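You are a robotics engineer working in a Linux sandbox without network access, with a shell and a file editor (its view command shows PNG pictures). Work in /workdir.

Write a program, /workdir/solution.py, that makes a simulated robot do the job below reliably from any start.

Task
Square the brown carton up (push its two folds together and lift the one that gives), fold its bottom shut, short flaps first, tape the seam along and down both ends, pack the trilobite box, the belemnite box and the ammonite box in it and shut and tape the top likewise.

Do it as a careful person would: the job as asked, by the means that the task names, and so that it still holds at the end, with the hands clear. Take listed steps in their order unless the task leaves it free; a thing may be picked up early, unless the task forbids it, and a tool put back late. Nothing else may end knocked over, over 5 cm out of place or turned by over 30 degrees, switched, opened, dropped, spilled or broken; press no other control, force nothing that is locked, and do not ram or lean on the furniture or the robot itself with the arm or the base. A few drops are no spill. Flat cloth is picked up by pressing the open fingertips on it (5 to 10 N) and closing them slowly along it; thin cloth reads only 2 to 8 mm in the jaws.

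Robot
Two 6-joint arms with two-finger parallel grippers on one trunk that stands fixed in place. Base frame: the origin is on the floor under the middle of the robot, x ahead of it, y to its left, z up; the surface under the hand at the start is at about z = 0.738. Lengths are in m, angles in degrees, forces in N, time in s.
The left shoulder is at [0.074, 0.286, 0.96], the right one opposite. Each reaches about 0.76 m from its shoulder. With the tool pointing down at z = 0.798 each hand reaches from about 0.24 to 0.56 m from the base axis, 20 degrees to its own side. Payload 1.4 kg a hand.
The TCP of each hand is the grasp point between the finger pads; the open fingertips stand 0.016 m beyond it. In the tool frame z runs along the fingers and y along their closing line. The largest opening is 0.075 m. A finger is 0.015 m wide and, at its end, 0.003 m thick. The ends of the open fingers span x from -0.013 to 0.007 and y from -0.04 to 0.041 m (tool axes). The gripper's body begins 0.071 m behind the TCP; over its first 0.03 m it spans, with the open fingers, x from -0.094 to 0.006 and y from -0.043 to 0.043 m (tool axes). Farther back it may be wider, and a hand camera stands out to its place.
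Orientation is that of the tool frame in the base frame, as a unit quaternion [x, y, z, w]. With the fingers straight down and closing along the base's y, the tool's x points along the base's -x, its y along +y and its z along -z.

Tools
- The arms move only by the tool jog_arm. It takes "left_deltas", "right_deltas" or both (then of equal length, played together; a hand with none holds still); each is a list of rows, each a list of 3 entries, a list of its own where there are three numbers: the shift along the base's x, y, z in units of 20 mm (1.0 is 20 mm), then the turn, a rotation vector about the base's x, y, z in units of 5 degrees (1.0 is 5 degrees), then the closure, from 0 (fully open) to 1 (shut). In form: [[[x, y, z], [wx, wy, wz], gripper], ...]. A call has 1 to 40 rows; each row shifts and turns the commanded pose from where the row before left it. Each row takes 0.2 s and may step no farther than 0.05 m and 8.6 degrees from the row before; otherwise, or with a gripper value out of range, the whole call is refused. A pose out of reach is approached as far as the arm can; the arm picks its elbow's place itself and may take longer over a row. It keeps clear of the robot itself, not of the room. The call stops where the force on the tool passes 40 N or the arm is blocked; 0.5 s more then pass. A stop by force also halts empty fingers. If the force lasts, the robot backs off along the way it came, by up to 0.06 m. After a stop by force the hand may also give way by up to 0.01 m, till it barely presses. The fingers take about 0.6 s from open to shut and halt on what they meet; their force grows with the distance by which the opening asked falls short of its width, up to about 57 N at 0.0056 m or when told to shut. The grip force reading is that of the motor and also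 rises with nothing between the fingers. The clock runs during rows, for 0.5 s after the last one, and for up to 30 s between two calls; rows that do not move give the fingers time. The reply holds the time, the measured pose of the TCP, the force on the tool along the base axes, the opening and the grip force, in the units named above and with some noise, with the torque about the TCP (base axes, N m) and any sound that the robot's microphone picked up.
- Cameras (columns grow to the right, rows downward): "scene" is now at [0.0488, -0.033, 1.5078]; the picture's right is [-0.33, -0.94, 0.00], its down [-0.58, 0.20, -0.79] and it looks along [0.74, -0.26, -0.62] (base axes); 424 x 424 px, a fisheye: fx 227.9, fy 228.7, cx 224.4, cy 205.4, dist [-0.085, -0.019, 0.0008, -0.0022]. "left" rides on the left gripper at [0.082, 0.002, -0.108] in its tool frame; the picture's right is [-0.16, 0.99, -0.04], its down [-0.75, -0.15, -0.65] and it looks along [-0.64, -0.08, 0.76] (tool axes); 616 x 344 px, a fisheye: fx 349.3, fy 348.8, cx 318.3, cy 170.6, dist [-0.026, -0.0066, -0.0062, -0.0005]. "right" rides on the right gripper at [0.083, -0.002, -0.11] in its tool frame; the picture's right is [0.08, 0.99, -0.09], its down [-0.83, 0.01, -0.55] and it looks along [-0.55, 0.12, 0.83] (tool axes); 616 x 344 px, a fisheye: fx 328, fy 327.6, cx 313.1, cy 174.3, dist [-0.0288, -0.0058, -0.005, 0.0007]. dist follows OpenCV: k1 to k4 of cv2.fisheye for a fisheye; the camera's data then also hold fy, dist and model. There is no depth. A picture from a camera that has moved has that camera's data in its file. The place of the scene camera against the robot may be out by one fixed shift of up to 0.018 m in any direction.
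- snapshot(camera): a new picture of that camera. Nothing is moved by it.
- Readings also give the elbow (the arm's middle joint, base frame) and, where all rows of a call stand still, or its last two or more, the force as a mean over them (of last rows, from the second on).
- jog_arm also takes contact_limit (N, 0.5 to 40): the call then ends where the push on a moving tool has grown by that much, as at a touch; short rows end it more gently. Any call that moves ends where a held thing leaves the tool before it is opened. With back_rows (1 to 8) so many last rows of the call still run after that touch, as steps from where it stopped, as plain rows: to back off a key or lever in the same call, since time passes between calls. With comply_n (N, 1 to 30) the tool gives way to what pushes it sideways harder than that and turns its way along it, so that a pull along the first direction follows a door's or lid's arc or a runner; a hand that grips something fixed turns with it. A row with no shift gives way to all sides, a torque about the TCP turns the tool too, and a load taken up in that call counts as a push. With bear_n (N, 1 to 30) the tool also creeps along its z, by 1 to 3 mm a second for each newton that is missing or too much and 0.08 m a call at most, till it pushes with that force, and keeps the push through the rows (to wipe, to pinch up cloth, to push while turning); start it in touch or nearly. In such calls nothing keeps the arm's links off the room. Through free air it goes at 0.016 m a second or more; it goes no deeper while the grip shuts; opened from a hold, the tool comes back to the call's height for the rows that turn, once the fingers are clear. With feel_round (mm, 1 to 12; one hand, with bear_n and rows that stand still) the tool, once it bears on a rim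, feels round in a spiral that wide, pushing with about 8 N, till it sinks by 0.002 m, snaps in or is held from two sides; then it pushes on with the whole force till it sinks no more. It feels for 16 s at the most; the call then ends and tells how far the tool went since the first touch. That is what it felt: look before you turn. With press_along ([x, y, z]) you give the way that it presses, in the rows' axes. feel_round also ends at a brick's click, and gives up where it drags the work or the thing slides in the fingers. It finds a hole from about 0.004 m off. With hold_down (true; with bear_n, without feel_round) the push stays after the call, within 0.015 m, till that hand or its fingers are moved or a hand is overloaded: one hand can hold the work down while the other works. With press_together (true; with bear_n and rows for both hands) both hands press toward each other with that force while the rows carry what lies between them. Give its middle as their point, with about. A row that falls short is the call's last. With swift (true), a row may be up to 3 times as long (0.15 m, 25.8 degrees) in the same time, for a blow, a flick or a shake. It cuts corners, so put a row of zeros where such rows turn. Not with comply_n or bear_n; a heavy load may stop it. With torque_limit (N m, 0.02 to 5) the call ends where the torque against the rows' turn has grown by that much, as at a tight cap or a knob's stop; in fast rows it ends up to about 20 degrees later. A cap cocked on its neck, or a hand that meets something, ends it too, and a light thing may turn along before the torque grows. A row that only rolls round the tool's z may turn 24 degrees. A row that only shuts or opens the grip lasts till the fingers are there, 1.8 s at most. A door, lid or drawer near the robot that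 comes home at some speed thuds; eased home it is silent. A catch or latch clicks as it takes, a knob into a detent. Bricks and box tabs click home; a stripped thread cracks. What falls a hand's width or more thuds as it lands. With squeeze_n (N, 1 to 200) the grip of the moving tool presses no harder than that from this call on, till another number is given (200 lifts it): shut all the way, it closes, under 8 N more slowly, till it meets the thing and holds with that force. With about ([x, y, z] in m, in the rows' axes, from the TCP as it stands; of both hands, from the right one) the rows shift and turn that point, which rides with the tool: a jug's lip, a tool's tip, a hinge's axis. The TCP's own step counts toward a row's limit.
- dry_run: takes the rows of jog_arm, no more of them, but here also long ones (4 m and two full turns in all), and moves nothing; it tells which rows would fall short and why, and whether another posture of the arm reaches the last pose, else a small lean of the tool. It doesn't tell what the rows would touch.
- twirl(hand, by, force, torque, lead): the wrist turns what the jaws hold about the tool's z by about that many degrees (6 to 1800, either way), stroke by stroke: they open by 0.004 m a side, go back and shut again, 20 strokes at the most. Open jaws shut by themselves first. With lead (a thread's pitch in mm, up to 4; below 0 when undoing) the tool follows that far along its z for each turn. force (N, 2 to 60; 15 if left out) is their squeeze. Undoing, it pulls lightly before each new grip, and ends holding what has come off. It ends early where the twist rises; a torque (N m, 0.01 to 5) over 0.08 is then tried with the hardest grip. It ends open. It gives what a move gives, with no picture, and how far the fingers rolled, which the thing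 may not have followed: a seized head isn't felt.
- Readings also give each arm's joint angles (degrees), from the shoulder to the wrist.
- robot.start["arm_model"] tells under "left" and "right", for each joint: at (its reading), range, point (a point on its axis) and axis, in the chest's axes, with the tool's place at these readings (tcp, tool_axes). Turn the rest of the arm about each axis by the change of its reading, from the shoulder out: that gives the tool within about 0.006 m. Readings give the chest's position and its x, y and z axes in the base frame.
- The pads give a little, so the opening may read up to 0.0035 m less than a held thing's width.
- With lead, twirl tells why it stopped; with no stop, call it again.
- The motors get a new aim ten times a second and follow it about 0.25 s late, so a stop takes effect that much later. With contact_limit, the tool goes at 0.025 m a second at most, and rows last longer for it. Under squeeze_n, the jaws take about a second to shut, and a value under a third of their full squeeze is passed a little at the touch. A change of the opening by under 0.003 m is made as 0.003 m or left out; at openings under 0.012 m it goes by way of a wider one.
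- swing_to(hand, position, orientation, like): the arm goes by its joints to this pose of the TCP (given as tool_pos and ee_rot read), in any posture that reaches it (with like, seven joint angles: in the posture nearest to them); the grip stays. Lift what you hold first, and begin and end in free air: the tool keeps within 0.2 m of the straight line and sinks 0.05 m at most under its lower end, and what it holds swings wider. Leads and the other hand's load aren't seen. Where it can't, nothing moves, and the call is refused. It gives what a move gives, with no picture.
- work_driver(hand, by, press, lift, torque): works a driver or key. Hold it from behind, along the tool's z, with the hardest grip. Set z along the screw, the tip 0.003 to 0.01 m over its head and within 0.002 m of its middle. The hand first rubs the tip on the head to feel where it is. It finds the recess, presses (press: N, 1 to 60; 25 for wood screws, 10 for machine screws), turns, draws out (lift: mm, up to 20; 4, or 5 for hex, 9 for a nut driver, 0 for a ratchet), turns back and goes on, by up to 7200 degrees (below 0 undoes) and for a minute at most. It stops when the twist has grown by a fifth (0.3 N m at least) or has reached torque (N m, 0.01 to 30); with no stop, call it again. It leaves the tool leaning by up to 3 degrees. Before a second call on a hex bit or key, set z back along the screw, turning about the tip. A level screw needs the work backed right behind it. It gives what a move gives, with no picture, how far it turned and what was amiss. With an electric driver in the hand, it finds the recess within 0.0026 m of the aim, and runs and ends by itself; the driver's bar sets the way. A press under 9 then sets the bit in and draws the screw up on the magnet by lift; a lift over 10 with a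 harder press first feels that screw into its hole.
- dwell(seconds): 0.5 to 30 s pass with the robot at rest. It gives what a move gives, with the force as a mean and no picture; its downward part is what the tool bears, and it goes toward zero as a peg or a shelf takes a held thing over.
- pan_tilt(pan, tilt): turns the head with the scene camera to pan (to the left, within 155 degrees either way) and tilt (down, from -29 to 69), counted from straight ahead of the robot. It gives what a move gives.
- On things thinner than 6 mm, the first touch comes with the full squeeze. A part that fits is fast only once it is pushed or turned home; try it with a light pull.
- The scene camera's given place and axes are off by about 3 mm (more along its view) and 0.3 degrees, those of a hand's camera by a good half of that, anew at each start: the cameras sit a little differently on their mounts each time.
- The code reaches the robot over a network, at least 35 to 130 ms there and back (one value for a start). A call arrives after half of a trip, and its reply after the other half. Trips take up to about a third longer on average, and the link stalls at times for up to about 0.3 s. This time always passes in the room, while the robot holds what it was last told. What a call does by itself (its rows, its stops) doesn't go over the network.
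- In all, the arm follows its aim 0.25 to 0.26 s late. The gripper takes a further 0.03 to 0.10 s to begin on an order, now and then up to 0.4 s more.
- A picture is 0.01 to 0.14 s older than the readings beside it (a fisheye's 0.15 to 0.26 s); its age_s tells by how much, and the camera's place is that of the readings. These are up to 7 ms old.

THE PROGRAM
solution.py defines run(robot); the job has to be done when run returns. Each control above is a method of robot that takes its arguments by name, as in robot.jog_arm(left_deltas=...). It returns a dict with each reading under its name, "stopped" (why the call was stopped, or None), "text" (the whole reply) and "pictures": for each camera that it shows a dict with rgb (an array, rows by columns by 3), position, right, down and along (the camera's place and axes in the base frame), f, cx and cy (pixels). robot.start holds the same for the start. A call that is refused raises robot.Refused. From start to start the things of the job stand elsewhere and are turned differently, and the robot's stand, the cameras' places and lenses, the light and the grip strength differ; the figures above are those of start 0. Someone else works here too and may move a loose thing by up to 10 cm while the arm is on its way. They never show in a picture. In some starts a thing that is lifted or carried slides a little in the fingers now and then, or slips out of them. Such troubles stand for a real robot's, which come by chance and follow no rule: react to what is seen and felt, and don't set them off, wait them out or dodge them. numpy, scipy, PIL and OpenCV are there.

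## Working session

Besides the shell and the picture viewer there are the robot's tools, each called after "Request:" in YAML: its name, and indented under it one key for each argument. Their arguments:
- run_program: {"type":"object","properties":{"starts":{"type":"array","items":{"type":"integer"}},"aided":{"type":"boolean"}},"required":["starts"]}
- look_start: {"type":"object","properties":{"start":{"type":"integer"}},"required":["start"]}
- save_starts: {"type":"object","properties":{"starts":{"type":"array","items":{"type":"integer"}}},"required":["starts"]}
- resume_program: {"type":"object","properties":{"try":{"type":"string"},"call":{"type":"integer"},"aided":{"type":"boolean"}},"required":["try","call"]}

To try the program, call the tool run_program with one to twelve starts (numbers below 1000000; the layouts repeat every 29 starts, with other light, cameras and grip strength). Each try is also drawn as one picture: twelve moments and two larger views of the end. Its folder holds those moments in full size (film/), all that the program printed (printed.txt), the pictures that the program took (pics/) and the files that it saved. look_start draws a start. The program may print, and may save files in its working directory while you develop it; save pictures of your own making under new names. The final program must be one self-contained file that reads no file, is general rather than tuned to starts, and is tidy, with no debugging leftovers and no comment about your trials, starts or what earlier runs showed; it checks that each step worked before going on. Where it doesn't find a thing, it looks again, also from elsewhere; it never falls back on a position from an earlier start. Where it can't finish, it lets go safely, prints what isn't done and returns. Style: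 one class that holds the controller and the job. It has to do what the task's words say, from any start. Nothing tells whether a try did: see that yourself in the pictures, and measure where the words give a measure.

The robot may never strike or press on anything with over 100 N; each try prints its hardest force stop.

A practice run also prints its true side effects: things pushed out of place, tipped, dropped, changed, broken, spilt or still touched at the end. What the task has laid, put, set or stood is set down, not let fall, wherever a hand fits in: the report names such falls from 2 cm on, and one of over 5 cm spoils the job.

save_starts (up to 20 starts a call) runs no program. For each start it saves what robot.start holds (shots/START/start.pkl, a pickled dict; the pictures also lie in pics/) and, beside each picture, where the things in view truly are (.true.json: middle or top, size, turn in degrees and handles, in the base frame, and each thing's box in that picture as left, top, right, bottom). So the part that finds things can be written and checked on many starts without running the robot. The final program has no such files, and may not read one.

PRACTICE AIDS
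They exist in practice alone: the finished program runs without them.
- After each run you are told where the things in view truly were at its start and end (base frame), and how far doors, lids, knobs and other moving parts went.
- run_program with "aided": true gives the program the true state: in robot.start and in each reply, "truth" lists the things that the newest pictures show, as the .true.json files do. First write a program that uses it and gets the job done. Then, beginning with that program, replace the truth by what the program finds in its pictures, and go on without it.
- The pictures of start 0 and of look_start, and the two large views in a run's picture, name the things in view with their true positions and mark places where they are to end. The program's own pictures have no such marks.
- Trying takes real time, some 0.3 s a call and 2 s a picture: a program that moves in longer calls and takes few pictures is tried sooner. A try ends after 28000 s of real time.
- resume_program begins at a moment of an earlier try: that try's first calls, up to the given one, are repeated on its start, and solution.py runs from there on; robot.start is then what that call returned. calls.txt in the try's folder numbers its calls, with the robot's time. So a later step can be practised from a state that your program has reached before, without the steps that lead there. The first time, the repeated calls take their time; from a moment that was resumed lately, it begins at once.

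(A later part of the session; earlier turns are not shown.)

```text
truly, at the start (base frame, m): brown carton middle [0.375, -0.118, 0.742], turned -67.0 degrees; trilobite box middle [0.467, 0.108, 0.769], turned 96.0 degrees; brown carton inside top [0.339, -0.133, 0.814], turned -67.0 degrees; belemnite box middle [0.4, 0.119, 0.769], turned 92.0 degrees; ammonite box middle [0.32, 0.118, 0.769], turned 94.0 degrees; brown carton front bottom flap middle [0.3, -0.149, 0.742], turned to 0.0 degrees (shut 90.0, open 0.0); brown carton left bottom flap middle [0.292, -0.12, 0.749], turned to 0.0 degrees (shut 90.0, open 0.0); brown carton left wall middle [0.364, -0.09, 0.749], turned to 2.0 degrees (shut 90.0, open 0.0); brown carton back bottom flap middle [0.354, -0.278, 0.751], turned to 0.0 degrees (shut 90.0, open 0.0); brown carton back wall middle [0.429, -0.247, 0.751], turned to 178.0 degrees (shut 90.0, open 0.0); loan board middle [0.398, 0.111, 0.747], turned -87.0 degrees; brown carton front top flap middle [0.451, -0.087, 0.742], turned to 0.0 degrees (shut 90.0, open 0.0); brown carton left top flap middle [0.435, -0.06, 0.749], turned to 0.0 degrees (shut 90.0, open 0.0); brown carton back top flap middle [0.504, -0.216, 0.751], turned to 0.0 degrees (shut 90.0, open 0.0); red tape gun middle [0.401, -0.507, 0.77], turned 23.0 degrees; carton leaflet middle [0.726, -0.266, 0.873], turned -73.0 degrees
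truly, at the end (base frame, m): brown carton middle [0.528, -0.197, 0.788], turned -84.0 degrees; belemnite box middle [0.483, -0.27, 0.767], turned 2.0 degrees; ammonite box middle [0.471, -0.207, 0.763], turned -175.0 degrees; red tape gun middle [0.403, -0.507, 0.77], turned 22.0 degrees; brown carton right top flap middle [0.463, -0.274, 0.83], turned to 90.0 degrees (shut 90.0, open 0.0); brown carton right wall middle [0.468, -0.309, 0.788], turned to 87.2 degrees (shut 90.0, open 0.0); brown carton back top flap middle [0.422, -0.215, 0.833], turned to 90.3 degrees (shut 90.0, open 0.0); brown carton back wall middle [0.386, -0.219, 0.788], turned to 92.8 degrees (shut 90.0, open 0.0); brown carton front top flap middle [0.493, -0.201, 0.833], turned to 90.3 degrees (shut 90.0, open 0.0); brown carton left top flap middle [0.451, -0.142, 0.83], turned to 90.0 degrees (shut 90.0, open 0.0); brown carton left wall middle [0.446, -0.107, 0.788], turned to 87.2 degrees (shut 90.0, open 0.0); loan board middle [0.398, 0.111, 0.747], turned -87.0 degrees
truly, parts that move: brown carton front bottom flap turns from 90 (shut) to 0 (open) degrees: 0 at the start, -0.9 to 90.4 on the way, 90 at the end; brown carton left bottom flap turns from 90 (shut) to 0 (open) degrees: 0 at the start, 0 to 110 on the way, 89.7 at the end; brown carton left wall turns from 90 (shut) to 0 (open) degrees: 2 at the start, 2 to 135 on the way, 87.2 at the end; brown carton back bottom flap turns from 90 (shut) to 0 (open) degrees: 0 at the start, -6.8 to 90.4 on the way, 90 at the end; brown carton back wall turns from 90 (shut) to 0 (open) degrees: 178 at the start, 45 to 178 on the way, 92.8 at the end; brown carton front top flap turns from 90 (shut) to 0 (open) degrees: 0 at the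 start, -2.9 to 90.4 on the way, 90.3 at the end; brown carton left top flap turns from 90 (shut) to 0 (open) degrees: 0 at the start, 0 to 111.2 on the way, 90 at the end; brown carton back top flap turns from 90 (shut) to 0 (open) degrees: 0 at the start, -8.9 to 90.4 on the way, 90.3 at the end

start 500114: the program ran to its end; ended at 1143 s after 625 calls; force stops 0; side effects: none; picture: runs/145_start500114/film.png
truly, at the start (base frame, m): brown carton middle [0.378, -0.141, 0.745], turned -99.0 degrees; trilobite box middle [0.44, 0.089, 0.77], turned -65.0 degrees; brown carton inside top [0.339, -0.135, 0.817], turned -99.0 degrees; belemnite box middle [0.504, 0.022, 0.77], turned 59.0 degrees; ammonite box middle [0.366, 0.152, 0.77], turned 28.0 degrees; brown carton left wall middle [0.382, -0.112, 0.752], turned to 2.0 degrees (shut 90.0, open 0.0); brown carton left bottom flap middle [0.306, -0.1, 0.752], turned to 0.0 degrees (shut 90.0, open 0.0); brown carton front bottom flap middle [0.297, -0.129, 0.745], turned to 0.0 degrees (shut 90.0, open 0.0); brown carton back wall middle [0.357, -0.28, 0.754], turned to 178.0 degrees (shut 90.0, open 0.0); brown carton left top flap middle [0.459, -0.123, 0.752], turned to 0.0 degrees (shut 90.0, open 0.0); loan board middle [0.43, 0.089, 0.749], turned 50.0 degrees; brown carton front top flap middle [0.458, -0.154, 0.745], turned to 0.0 degrees (shut 90.0, open 0.0); brown carton back bottom flap middle [0.277, -0.268, 0.754], turned to 0.0 degrees (shut 90.0, open 0.0); brown carton back top flap middle [0.437, -0.292, 0.754], turned to 0.0 degrees (shut 90.0, open 0.0); carton leaflet middle [0.753, -0.206, 0.876], turned -98.0 degrees; red tape gun middle [0.447, -0.53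, 0.772], turned -19.0 degrees
truly, at the end (base frame, m): brown carton middle [0.523, -0.19, 0.791], turned -78.0 degrees; ammonite box middle [0.465, -0.207, 0.766], turned -169.0 degrees; brown carton right top flap middle [0.465, -0.272, 0.833], turned to 90.0 degrees (shut 90.0, open 0.0); brown carton back top flap middle [0.418, -0.216, 0.836], turned to 90.3 degrees (shut 90.0, open 0.0); red tape gun middle [0.452, -0.528, 0.772], turned -19.0 degrees; brown carton right wall middle [0.474, -0.307, 0.791], turned to 88.2 degrees (shut 90.0, open 0.0); brown carton back wall middle [0.383, -0.223, 0.791], turned to 91.8 degrees (shut 90.0, open 0.0); brown carton right bottom flap middle [0.465, -0.272, 0.749], turned to 89.7 degrees (shut 90.0, open 0.0); brown carton front top flap middle [0.488, -0.197, 0.836], turned to 90.3 degrees (shut 90.0, open 0.0); brown carton back bottom flap middle [0.418, -0.216, 0.745], turned to 90.0 degrees (shut 90.0, open 0.0); brown carton left top flap middle [0.441, -0.142, 0.833], turned to 90.0 degrees (shut 90.0, open 0.0); brown carton front bottom flap middle [0.488, -0.197, 0.745], turned to 90.0 degrees (shut 90.0, open 0.0); brown carton left wall middle [0.432, -0.107, 0.791], turned to 88.2 degrees (shut 90.0, open 0.0)
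truly, parts that move: brown carton left wall turns from 90 (shut) to 0 (open) degrees: 2 at the start, 2 to 135 on the way, 88.2 at the end; brown carton left bottom flap turns from 90 (shut) to 0 (open) degrees: 0 at the start, 0 to 116.4 on the way, 89.7 at the end; brown carton front bottom flap turns from 90 (shut) to 0 (open) degrees: 0 at the start, 0 to 90.4 on the way, 90 at the end; brown carton back wall turns from 90 (shut) to 0 (open) degrees: 178 at the start, 45 to 178 on the way, 91.8 at the end; brown carton left top flap turns from 90 (shut) to 0 (open) degrees: 0 at the start, 0 to 111.1 on the way, 90 at the end; brown carton front top flap turns from 90 (shut) to 0 (open) degrees: 0 at the start, -4.3 to 90.4 on the way, 90.3 at the end; brown carton back bottom flap turns from 90 (shut) to 0 (open) degrees: 0 at the start, -6.1 to 90.4 on the way, 90 at the end; brown carton back top flap turns from 90 (shut) to 0 (open) degrees: 0 at the start, -10.8 to 90.4 on the way, 90.3 at the end

start 500115: the program ran to its end; ended at 1323 s after 719 calls; force stops 0; side effects: loan gun on the floor; picture: runs/145_start500115/film.png
truly, at the start (base frame, m): brown carton middle [0.409, -0.191, 0.743], turned -77.0 degrees; trilobite box middle [0.61, 0.071, 0.767], turned -76.0 degrees; brown carton inside top [0.37, -0.2, 0.814], turned -77.0 degrees; belemnite box middle [0.465, 0.027, 0.767], turned -174.0 degrees; ammonite box middle [0.545, 0.059, 0.767], turned 107.0 degrees; brown carton left bottom flap middle [0.327, -0.179, 0.749], turned to 0.0 degrees (shut 90.0, open 0.0); brown carton front bottom flap middle [0.33, -0.21, 0.743], turned to 0.0 degrees (shut 90.0, open 0.0); brown carton left wall middle [0.402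, -0.162, 0.749], turned to 2.0 degrees (shut 90.0, open 0.0); loan board middle [0.545, 0.059, 0.747], turned -69.0 degrees; brown carton back bottom flap middle [0.362, -0.346, 0.752], turned to 0.0 degrees (shut 90.0, open 0.0); brown carton left top flap middle [0.477, -0.144, 0.749], turned to 0.0 degrees (shut 90.0, open 0.0); brown carton back wall middle [0.441, -0.327, 0.752], turned to 178.0 degrees (shut 90.0, open 0.0); brown carton front top flap middle [0.488, -0.172, 0.743], turned to 0.0 degrees (shut 90.0, open 0.0); brown carton back top flap middle [0.52, -0.309, 0.752], turned to 0.0 degrees (shut 90.0, open 0.0)
truly, at the end (base frame, m): brown carton middle [0.523, -0.204, 0.788], turned -89.0 degrees; ammonite box middle [0.479, -0.211, 0.763], turned -179.0 degrees; brown carton right top flap middle [0.451, -0.274, 0.83], turned to 90.0 degrees (shut 90.0, open 0.0); brown carton right wall middle [0.452, -0.31, 0.788], turned to 87.4 degrees (shut 90.0, open 0.0); brown carton back top flap middle [0.415, -0.212, 0.834], turned to 90.3 degrees (shut 90.0, open 0.0); brown carton back wall middle [0.379, -0.212, 0.788], turned to 92.6 degrees (shut 90.0, open 0.0); brown carton right bottom flap middle [0.451, -0.274, 0.746], turned to 89.7 degrees (shut 90.0, open 0.0); brown carton front top flap middle [0.487, -0.205, 0.834], turned to 90.2 degrees (shut 90.0, open 0.0); brown carton back bottom flap middle [0.415, -0.212, 0.743], turned to 90.0 degrees (shut 90.0, open 0.0); brown carton left top flap middle [0.452, -0.142, 0.83], turned to 90.0 degrees (shut 90.0, open 0.0); brown carton left wall middle [0.45, -0.106, 0.788], turned to 87.4 degrees (shut 90.0, open 0.0)
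truly, parts that move: brown carton left bottom flap turns from 90 (shut) to 0 (open) degrees: 0 at the start, 0 to 111 on the way, 89.7 at the end; brown carton front bottom flap turns from 90 (shut) to 0 (open) degrees: 0 at the start, -0.3 to 90.4 on the way, 90 at the end; brown carton left wall turns from 90 (shut) to 0 (open) degrees: 2 at the start, 2 to 135 on the way, 87.4 at the end; brown carton back bottom flap turns from 90 (shut) to 0 (open) degrees: 0 at the start, -10.5 to 90.4 on the way, 90 at the end; brown carton left top flap turns from 90 (shut) to 0 (open) degrees: 0 at the start, -0.2 to 108.7 on the way, 90 at the end; brown carton back wall turns from 90 (shut) to 0 (open) degrees: 178 at the start, 45 to 178 on the way, 92.6 at the end; brown carton front top flap turns from 90 (shut) to 0 (open) degrees: 0 at the start, -3.4 to 90.4 on the way, 90.2 at the end; brown carton back top flap turns from 90 (shut) to 0 (open) degrees: 0 at the start, -9.2 to 90.4 on the way, 90.3 at the end
Stopped: the arm's way is blocked. Not done: taping the top from the other end, putting the tape gun back.

start 500116: the program ran to its end; ended at 1077 s after 603 calls; force stops 0; side effects: none; picture: runs/145_start500116/film.png
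truly, at the start (base frame, m): brown carton middle [0.416, -0.108, 0.735], turned -110.0 degrees; trilobite box middle [0.287, 0.093, 0.76], turned -77.0 degrees; brown carton inside top [0.379, -0.094, 0.806], turned -110.0 degrees; belemnite box middle [0.367, 0.122, 0.76], turned -37.0 degrees; ammonite box middle [0.451, 0.127, 0.76], turned -83.0 degrees; loan board middle [0.373, 0.118, 0.739], turned 104.0 degrees; brown carton front bottom flap middle [0.34, -0.08, 0.735], turned to 0.0 degrees (shut 90.0, open 0.0); brown carton back bottom flap middle [0.291, -0.211, 0.743], turned to 0.0 degrees (shut 90.0, open 0.0); brown carton left bottom flap middle [0.354, -0.053, 0.741], turned to 0.0 degrees (shut 90.0, open 0.0); brown carton back wall middle [0.368, -0.239, 0.743], turned to 178.0 degrees (shut 90.0, open 0.0); brown carton left wall middle [0.426, -0.08, 0.741], turned to 2.0 degrees (shut 90.0, open 0.0); brown carton left top flap middle [0.499, -0.106, 0.741], turned to 0.0 degrees (shut 90.0, open 0.0); brown carton front top flap middle [0.492, -0.136, 0.735], turned to 0.0 degrees (shut 90.0, open 0.0); brown carton back top flap middle [0.444, -0.267, 0.743], turned to 0.0 degrees (shut 90.0, open 0.0)
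truly, at the end (base frame, m): brown carton middle [0.533, -0.184, 0.78], turned -81.0 degrees; ammonite box middle [0.485, -0.198, 0.755], turned -169.0 degrees; brown carton right top flap middle [0.471, -0.264, 0.822], turned to 90.0 degrees (shut 90.0, open 0.0); brown carton back top flap middle [0.427, -0.207, 0.826], turned to 90.3 degrees (shut 90.0, open 0.0); brown carton right wall middle [0.478, -0.299, 0.78], turned to 87.5 degrees (shut 90.0, open 0.0); brown carton back wall middle [0.392, -0.212, 0.78], turned to 92.5 degrees (shut 90.0, open 0.0); red tape gun middle [0.494, -0.5, 0.762], turned 8.0 degrees; brown carton front top flap middle [0.497, -0.19, 0.826], turned to 90.3 degrees (shut 90.0, open 0.0); brown carton left top flap middle [0.453, -0.133, 0.822], turned to 90.0 degrees (shut 90.0, open 0.0); loan board middle [0.373, 0.118, 0.739], turned 104.0 degrees
truly, parts that move: brown carton front bottom flap turns from 90 (shut) to 0 (open) degrees: 0 at the start, 0 to 90.4 on the way, 90 at the end; brown carton back bottom flap turns from 90 (shut) to 0 (open) degrees: 0 at the start, -11.5 to 90.4 on the way, 90 at the end; brown carton left bottom flap turns from 90 (shut) to 0 (open) degrees: 0 at the start, 0 to 111.7 on the way, 89.7 at the end; brown carton back wall turns from 90 (shut) to 0 (open) degrees: 178 at the start, 45 to 178 on the way, 92.5 at the end; brown carton left wall turns from 90 (shut) to 0 (open) degrees: 2 at the start, 2 to 135 on the way, 87.5 at the end; brown carton left top flap turns from 90 (shut) to 0 (open) degrees: 0 at the start, 0 to 113 on the way, 90 at the end; brown carton front top flap turns from 90 (shut) to 0 (open) degrees: 0 at the start, -3.3 to 90.4 on the way, 90.3 at the end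; brown carton back top flap turns from 90 (shut) to 0 (open) degrees: 0 at the start, -5.4 to 90.4 on the way, 90.3 at the end

start 500117: the program ran to its end; ended at 1129 s after 630 calls; force stops 0; side effects: none; picture: runs/145_start500117/film.png
truly, at the start (base frame, m): trilobite box middle [0.531, -0.029, 0.773], turned 16.0 degrees; brown carton inside top [0.461, -0.223, 0.819], turned -108.0 degrees; belemnite box middle [0.628, -0.05, 0.773], turned 108.0 degrees; ammonite box middle [0.451, -0.056, 0.773], turned -70.0 degrees; brown carton back bottom flap middle [0.378, -0.344, 0.756], turned to 0.0 degrees (shut 90.0, open 0.0); brown carton right bottom flap middle [0.373, -0.374, 0.75], turned to -0.0 degrees (shut 90.0, open 0.0); brown carton front bottom flap middle [0.421, -0.211, 0.747], turned to 0.0 degrees (shut 90.0, open 0.0); brown carton left bottom flap middle [0.434, -0.183, 0.754], turned to 0.0 degrees (shut 90.0, open 0.0); brown carton back wall middle [0.456, -0.369, 0.756], turned to 178.0 degrees (shut 90.0, open 0.0); brown carton left wall middle [0.508, -0.207, 0.754], turned to 2.0 degrees (shut 90.0, open 0.0); brown carton back top flap middle [0.533, -0.393, 0.756], turned to 0.0 degrees (shut 90.0, open 0.0); brown carton front top flap middle [0.576, -0.26, 0.747], turned to 0.0 degrees (shut 90.0, open 0.0); brown carton left top flap middle [0.581, -0.23, 0.754], turned to 0.0 degrees (shut 90.0, open 0.0); loan board middle [0.537, -0.045, 0.752], turned 91.0 degrees
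truly, at the end (base frame, m): brown carton middle [0.525, -0.242, 0.793], turned -82.0 degrees; belemnite box middle [0.485, -0.315, 0.772], turned 10.0 degrees; ammonite box middle [0.469, -0.255, 0.768], turned -173.0 degrees; brown carton right top flap middle [0.463, -0.321, 0.835], turned to 90.0 degrees (shut 90.0, open 0.0); brown carton back top flap middle [0.42, -0.264, 0.838], turned to 90.3 degrees (shut 90.0, open 0.0); brown carton back wall middle [0.384, -0.269, 0.793], turned to 92.7 degrees (shut 90.0, open 0.0); brown carton right wall middle [0.47, -0.356, 0.793], turned to 87.3 degrees (shut 90.0, open 0.0); brown carton front top flap middle [0.49, -0.247, 0.838], turned to 90.3 degrees (shut 90.0, open 0.0); brown carton back bottom flap middle [0.42, -0.264, 0.747], turned to 90.0 degrees (shut 90.0, open 0.0); brown carton left top flap middle [0.447, -0.19, 0.835], turned to 90.0 degrees (shut 90.0, open 0.0); red tape gun middle [0.476, -0.663, 0.774], turned -4.0 degrees; brown carton left wall middle [0.44, -0.155, 0.793], turned to 87.3 degrees (shut 90.0, open 0.0)
truly, parts that move: brown carton back bottom flap turns from 90 (shut) to 0 (open) degrees: 0 at the start, -9.4 to 90.4 on the way, 90 at the end; brown carton right bottom flap turns from 90 (shut) to 0 (open) degrees: -0 at the start, -0.1 to 113.8 on the way, 89.7 at the end; brown carton front bottom flap turns from 90 (shut) to 0 (open) degrees: 0 at the start, -1.8 to 90.4 on the way, 90 at the end; brown carton left bottom flap turns from 90 (shut) to 0 (open) degrees: 0 at the start, 0 to 110.9 on the way, 89.7 at the end; brown carton back wall turns from 90 (shut) to 0 (open) degrees: 178 at the start, 45 to 178 on the way, 92.7 at the end; brown carton left wall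 turns from 90 (shut) to 0 (open) degrees: 2 at the start, 2 to 135 on the way, 87.3 at the end; brown carton back top flap turns from 90 (shut) to 0 (open) degrees: 0 at the start, -1.2 to 90.4 on the way, 90.3 at the end; brown carton front top flap turns from 90 (shut) to 0 (open) degrees: 0 at the start, -2.4 to 90.4 on the way, 90.3 at the end

start 500118: the program ran to its end; ended at 1010 s after 560 calls; force stops 0; side effects: none; picture: runs/145_start500118/film.png
truly, at the start (base frame, m): brown carton middle [0.389, -0.067, 0.736], turned -70.0 degrees; trilobite box middle [0.534, 0.29, 0.761], turned -26.0 degrees; brown carton inside top [0.352, -0.081, 0.808], turned -70.0 degrees; belemnite box middle [0.507, 0.12, 0.761], turned 46.0 degrees; ammonite box middle [0.51, 0.222, 0.761], turned -8.0 degrees; brown carton left bottom flap middle [0.306, -0.065, 0.743], turned to 0.0 degrees (shut 90.0, open 0.0); brown carton front bottom flap middle [0.312, -0.095, 0.736], turned to 0.0 degrees (shut 90.0, open 0.0); brown carton left wall middle [0.379, -0.039, 0.743], turned to 2.0 degrees (shut 90.0, open 0.0); brown carton left top flap middle [0.451, -0.012, 0.743], turned to 0.0 degrees (shut 90.0, open 0.0); brown carton back bottom flap middle [0.36, -0.226, 0.745], turned to 0.0 degrees (shut 90.0, open 0.0); brown carton front top flap middle [0.465, -0.039, 0.736], turned to 0.0 degrees (shut 90.0, open 0.0); brown carton back wall middle [0.437, -0.199, 0.745], turned to 178.0 degrees (shut 90.0, open 0.0); loan board middle [0.517, 0.202, 0.74], turned -11.0 degrees; brown carton back top flap middle [0.513, -0.171, 0.745], turned to 0.0 degrees (shut 90.0, open 0.0); carton leaflet middle [0.731, -0.059, 0.867],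 turned -87.0 degrees; red tape gun middle [0.478, -0.421, 0.763], turned -2.0 degrees
truly, at the end (base frame, m): brown carton middle [0.531, -0.187, 0.782], turned -83.0 degrees; ammonite box middle [0.479, -0.196, 0.757], turned 7.0 degrees; brown carton right top flap middle [0.467, -0.264, 0.824], turned to 90.0 degrees (shut 90.0, open 0.0); brown carton right wall middle [0.472, -0.299, 0.782], turned to 87.9 degrees (shut 90.0, open 0.0); brown carton back top flap middle [0.424, -0.205, 0.827], turned to 90.3 degrees (shut 90.0, open 0.0); red tape gun middle [0.483, -0.421, 0.763], turned -2.0 degrees; brown carton back wall middle [0.389, -0.209, 0.782], turned to 92.1 degrees (shut 90.0, open 0.0); brown carton right bottom flap middle [0.467, -0.264, 0.74], turned to 89.7 degrees (shut 90.0, open 0.0); brown carton front top flap middle [0.495, -0.191, 0.827], turned to 90.3 degrees (shut 90.0, open 0.0); brown carton back bottom flap middle [0.424, -0.205, 0.736], turned to 90.0 degrees (shut 90.0, open 0.0); brown carton left top flap middle [0.453, -0.132, 0.824], turned to 90.0 degrees (shut 90.0, open 0.0); loan board middle [0.516, 0.202, 0.74], turned -11.0 degrees; brown carton front bottom flap middle [0.495, -0.191, 0.736], turned to 90.0 degrees (shut 90.0, open 0.0)
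truly, parts that move: brown carton left bottom flap turns from 90 (shut) to 0 (open) degrees: 0 at the start, 0 to 109.3 on the way, 89.7 at the end; brown carton front bottom flap turns from 90 (shut) to 0 (open) degrees: 0 at the start, 0 to 90.4 on the way, 90 at the end; brown carton left wall turns from 90 (shut) to 0 (open) degrees: 2 at the start, 2 to 135 on the way, 87.9 at the end; brown carton left top flap turns from 90 (shut) to 0 (open) degrees: 0 at the start, 0 to 111.2 on the way, 90 at the end; brown carton back bottom flap turns from 90 (shut) to 0 (open) degrees: 0 at the start, -6.6 to 90.4 on the way, 90 at the end; brown carton front top flap turns from 90 (shut) to 0 (open) degrees: 0 at the start, -2.7 to 90.4 on the way, 90.3 at the end; brown carton back wall turns from 90 (shut) to 0 (open) degrees: 178 at the start, 45 to 178 on the way, 92.1 at the end; brown carton back top flap turns from 90 (shut) to 0 (open) degrees: 0 at the start, 0 to 90.4 on the way, 90.3 at the end
```

```bash
cd /workdir; dev/sum 145 | cut -c1-260; cat dev/lr; grep -n "thud\|left the tool\|Trouble\|trouble" runs/145_start500115/log.txt | cut -c1-200
```

```text
145_start500103 L27 t1063 [48 78 90 138 176 235 243 261 306 351 396 451 489 549 DONE] err  flanks=15 picks=6
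    181:seen mv30 q0.90 ; 499:seen mv27 q0.56 
145_start500108 L3 t1136 [48 74 86 140 177 241 249 266 316 379 424 479 515 573 DONE] err  flanks=20 picks=9
    525:seen mv26 q0.95 
145_start500109 L4 t1101 [48 82 94 148 185 250 258 275 320 367 414 470 509 575 DONE] err  flanks=19 picks=6
    195:seen mv40 q0.96 
145_start500110 L5 t971 [48 73 90 138 175 236 244 262 292 321 352 401 439 504 DONE] err  flanks=15 stands=7 picks=3
    444:seen mv8 q0.51 
145_start500111 L6 t963 [48 74 86 134 175 252 260 278 306 334 363 412 455 515 DONE] err  flanks=16 picks=3 shover:lea-14
    195:seen mv30 q0.97 
145_start500112 L7 t999 [48 86 98 146 186 246 254 271 298 325 371 421 461 529 DONE] err  flanks=14 picks=4
    196:seen mv32 q0.96 ; 471:seen mv32 q0.92 
145_start500113 L8 t1046 [48 78 90 138 178 238 246 264 311 355 383 438 475 538 DONE] err  flanks=17 picks=5
    183:seen mv41 q0.78 ; 188:seen mv37 q0.94 ; 480:seen mv35 q0.71 ; 485:seen mv34 q0.92 ; 490:seen mv5 q0.59 
145_start500114 L9 t1142 [48 88 100 148 189 255 263 281 354 397 443 498 538 599 DONE] err  flanks=18 picks=7
    53:seen mv46 q0.96 ; 58:seen mv28 q0.96 ; 199:seen mv33 q0.94 ; 204:seen mv72 q0.95 ; 294:jaws<pick_up STOP  row 4 (left hand): the held thing left the tool; the commanded p
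145_start500115 L10 t1323 [48 74 86 134 173 313 321 339 384 430 498 548 591 668 698] err  flanks=13 holds=6 strips=3 picks=8 packl:amm-16
    183:seen mv38 q0.95 ; 204:travel<lay_strip STOP  row 5 (right hand): the held thing left the tool; the commanded ; 204:thud; TROUBLE the arm's way is blocked; TROUBLE the tape gun isn't to be seen; 692:withdraw<work STOP  row 13 (right hand): the held thin
145_start500116 L11 t1077 [48 87 99 147 185 243 251 269 297 339 385 441 516 577 DONE] err  flanks=16 picks=5
    53:seen mv27 q0.94 ; 190:seen mv61 q0.92 ; 195:seen mv97 q0.94 ; 449:jaws<pick_up STOP  row 5 (right hand): the held thing left the tool; the commanded ; 521:seen mv5 q0.58 
145_start500117 L12 t1129 [47 108 120 174 212 276 284 287 349 418 449 504 544 606 DONE] err  flanks=27 2priseF=1 stands=1 picks=16 packl:bel-10 take_bol:bel-10
145_start500118 L13 t1010 [48 73 85 133 170 230 238 241 291 339 385 435 474 534 DONE] err  flanks=14 stands=1 picks=6
    175:seen mv49 q0.96 ; 484:seen mv28 q0.24 
#!/bin/bash
# lr RUN from to : log lines of these calls
awk -v a=$2 -v b=$3 '/^[0-9]+ t/{n=$1} n>=a&&n<=b' $(ls -d /workdir/runs/*$1* | tail -n 1)/log.txt | sed -E "s/ w0//g; s/sweep<//; s/<(fold_flaps|lay_strip|shove|pack|square_up)//; s/ (ftf|btf|ltf|rtf)=-?[0-4]\b//g; s/ +/ /g; ${Q:-s/ q\[[^]]*\]//g}" | grep -vE "^ # [0-9]* (scene|left|right) *$|${4:-settle}" | cut -c1-${W:-180}
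245:  STOP  row 5 (right hand): the held thing left the tool; the commanded pose is now the measured one thud
826:  STOP  row 13 (right hand): the held thing left the tool; the commanded pose is now the measured one thud
```

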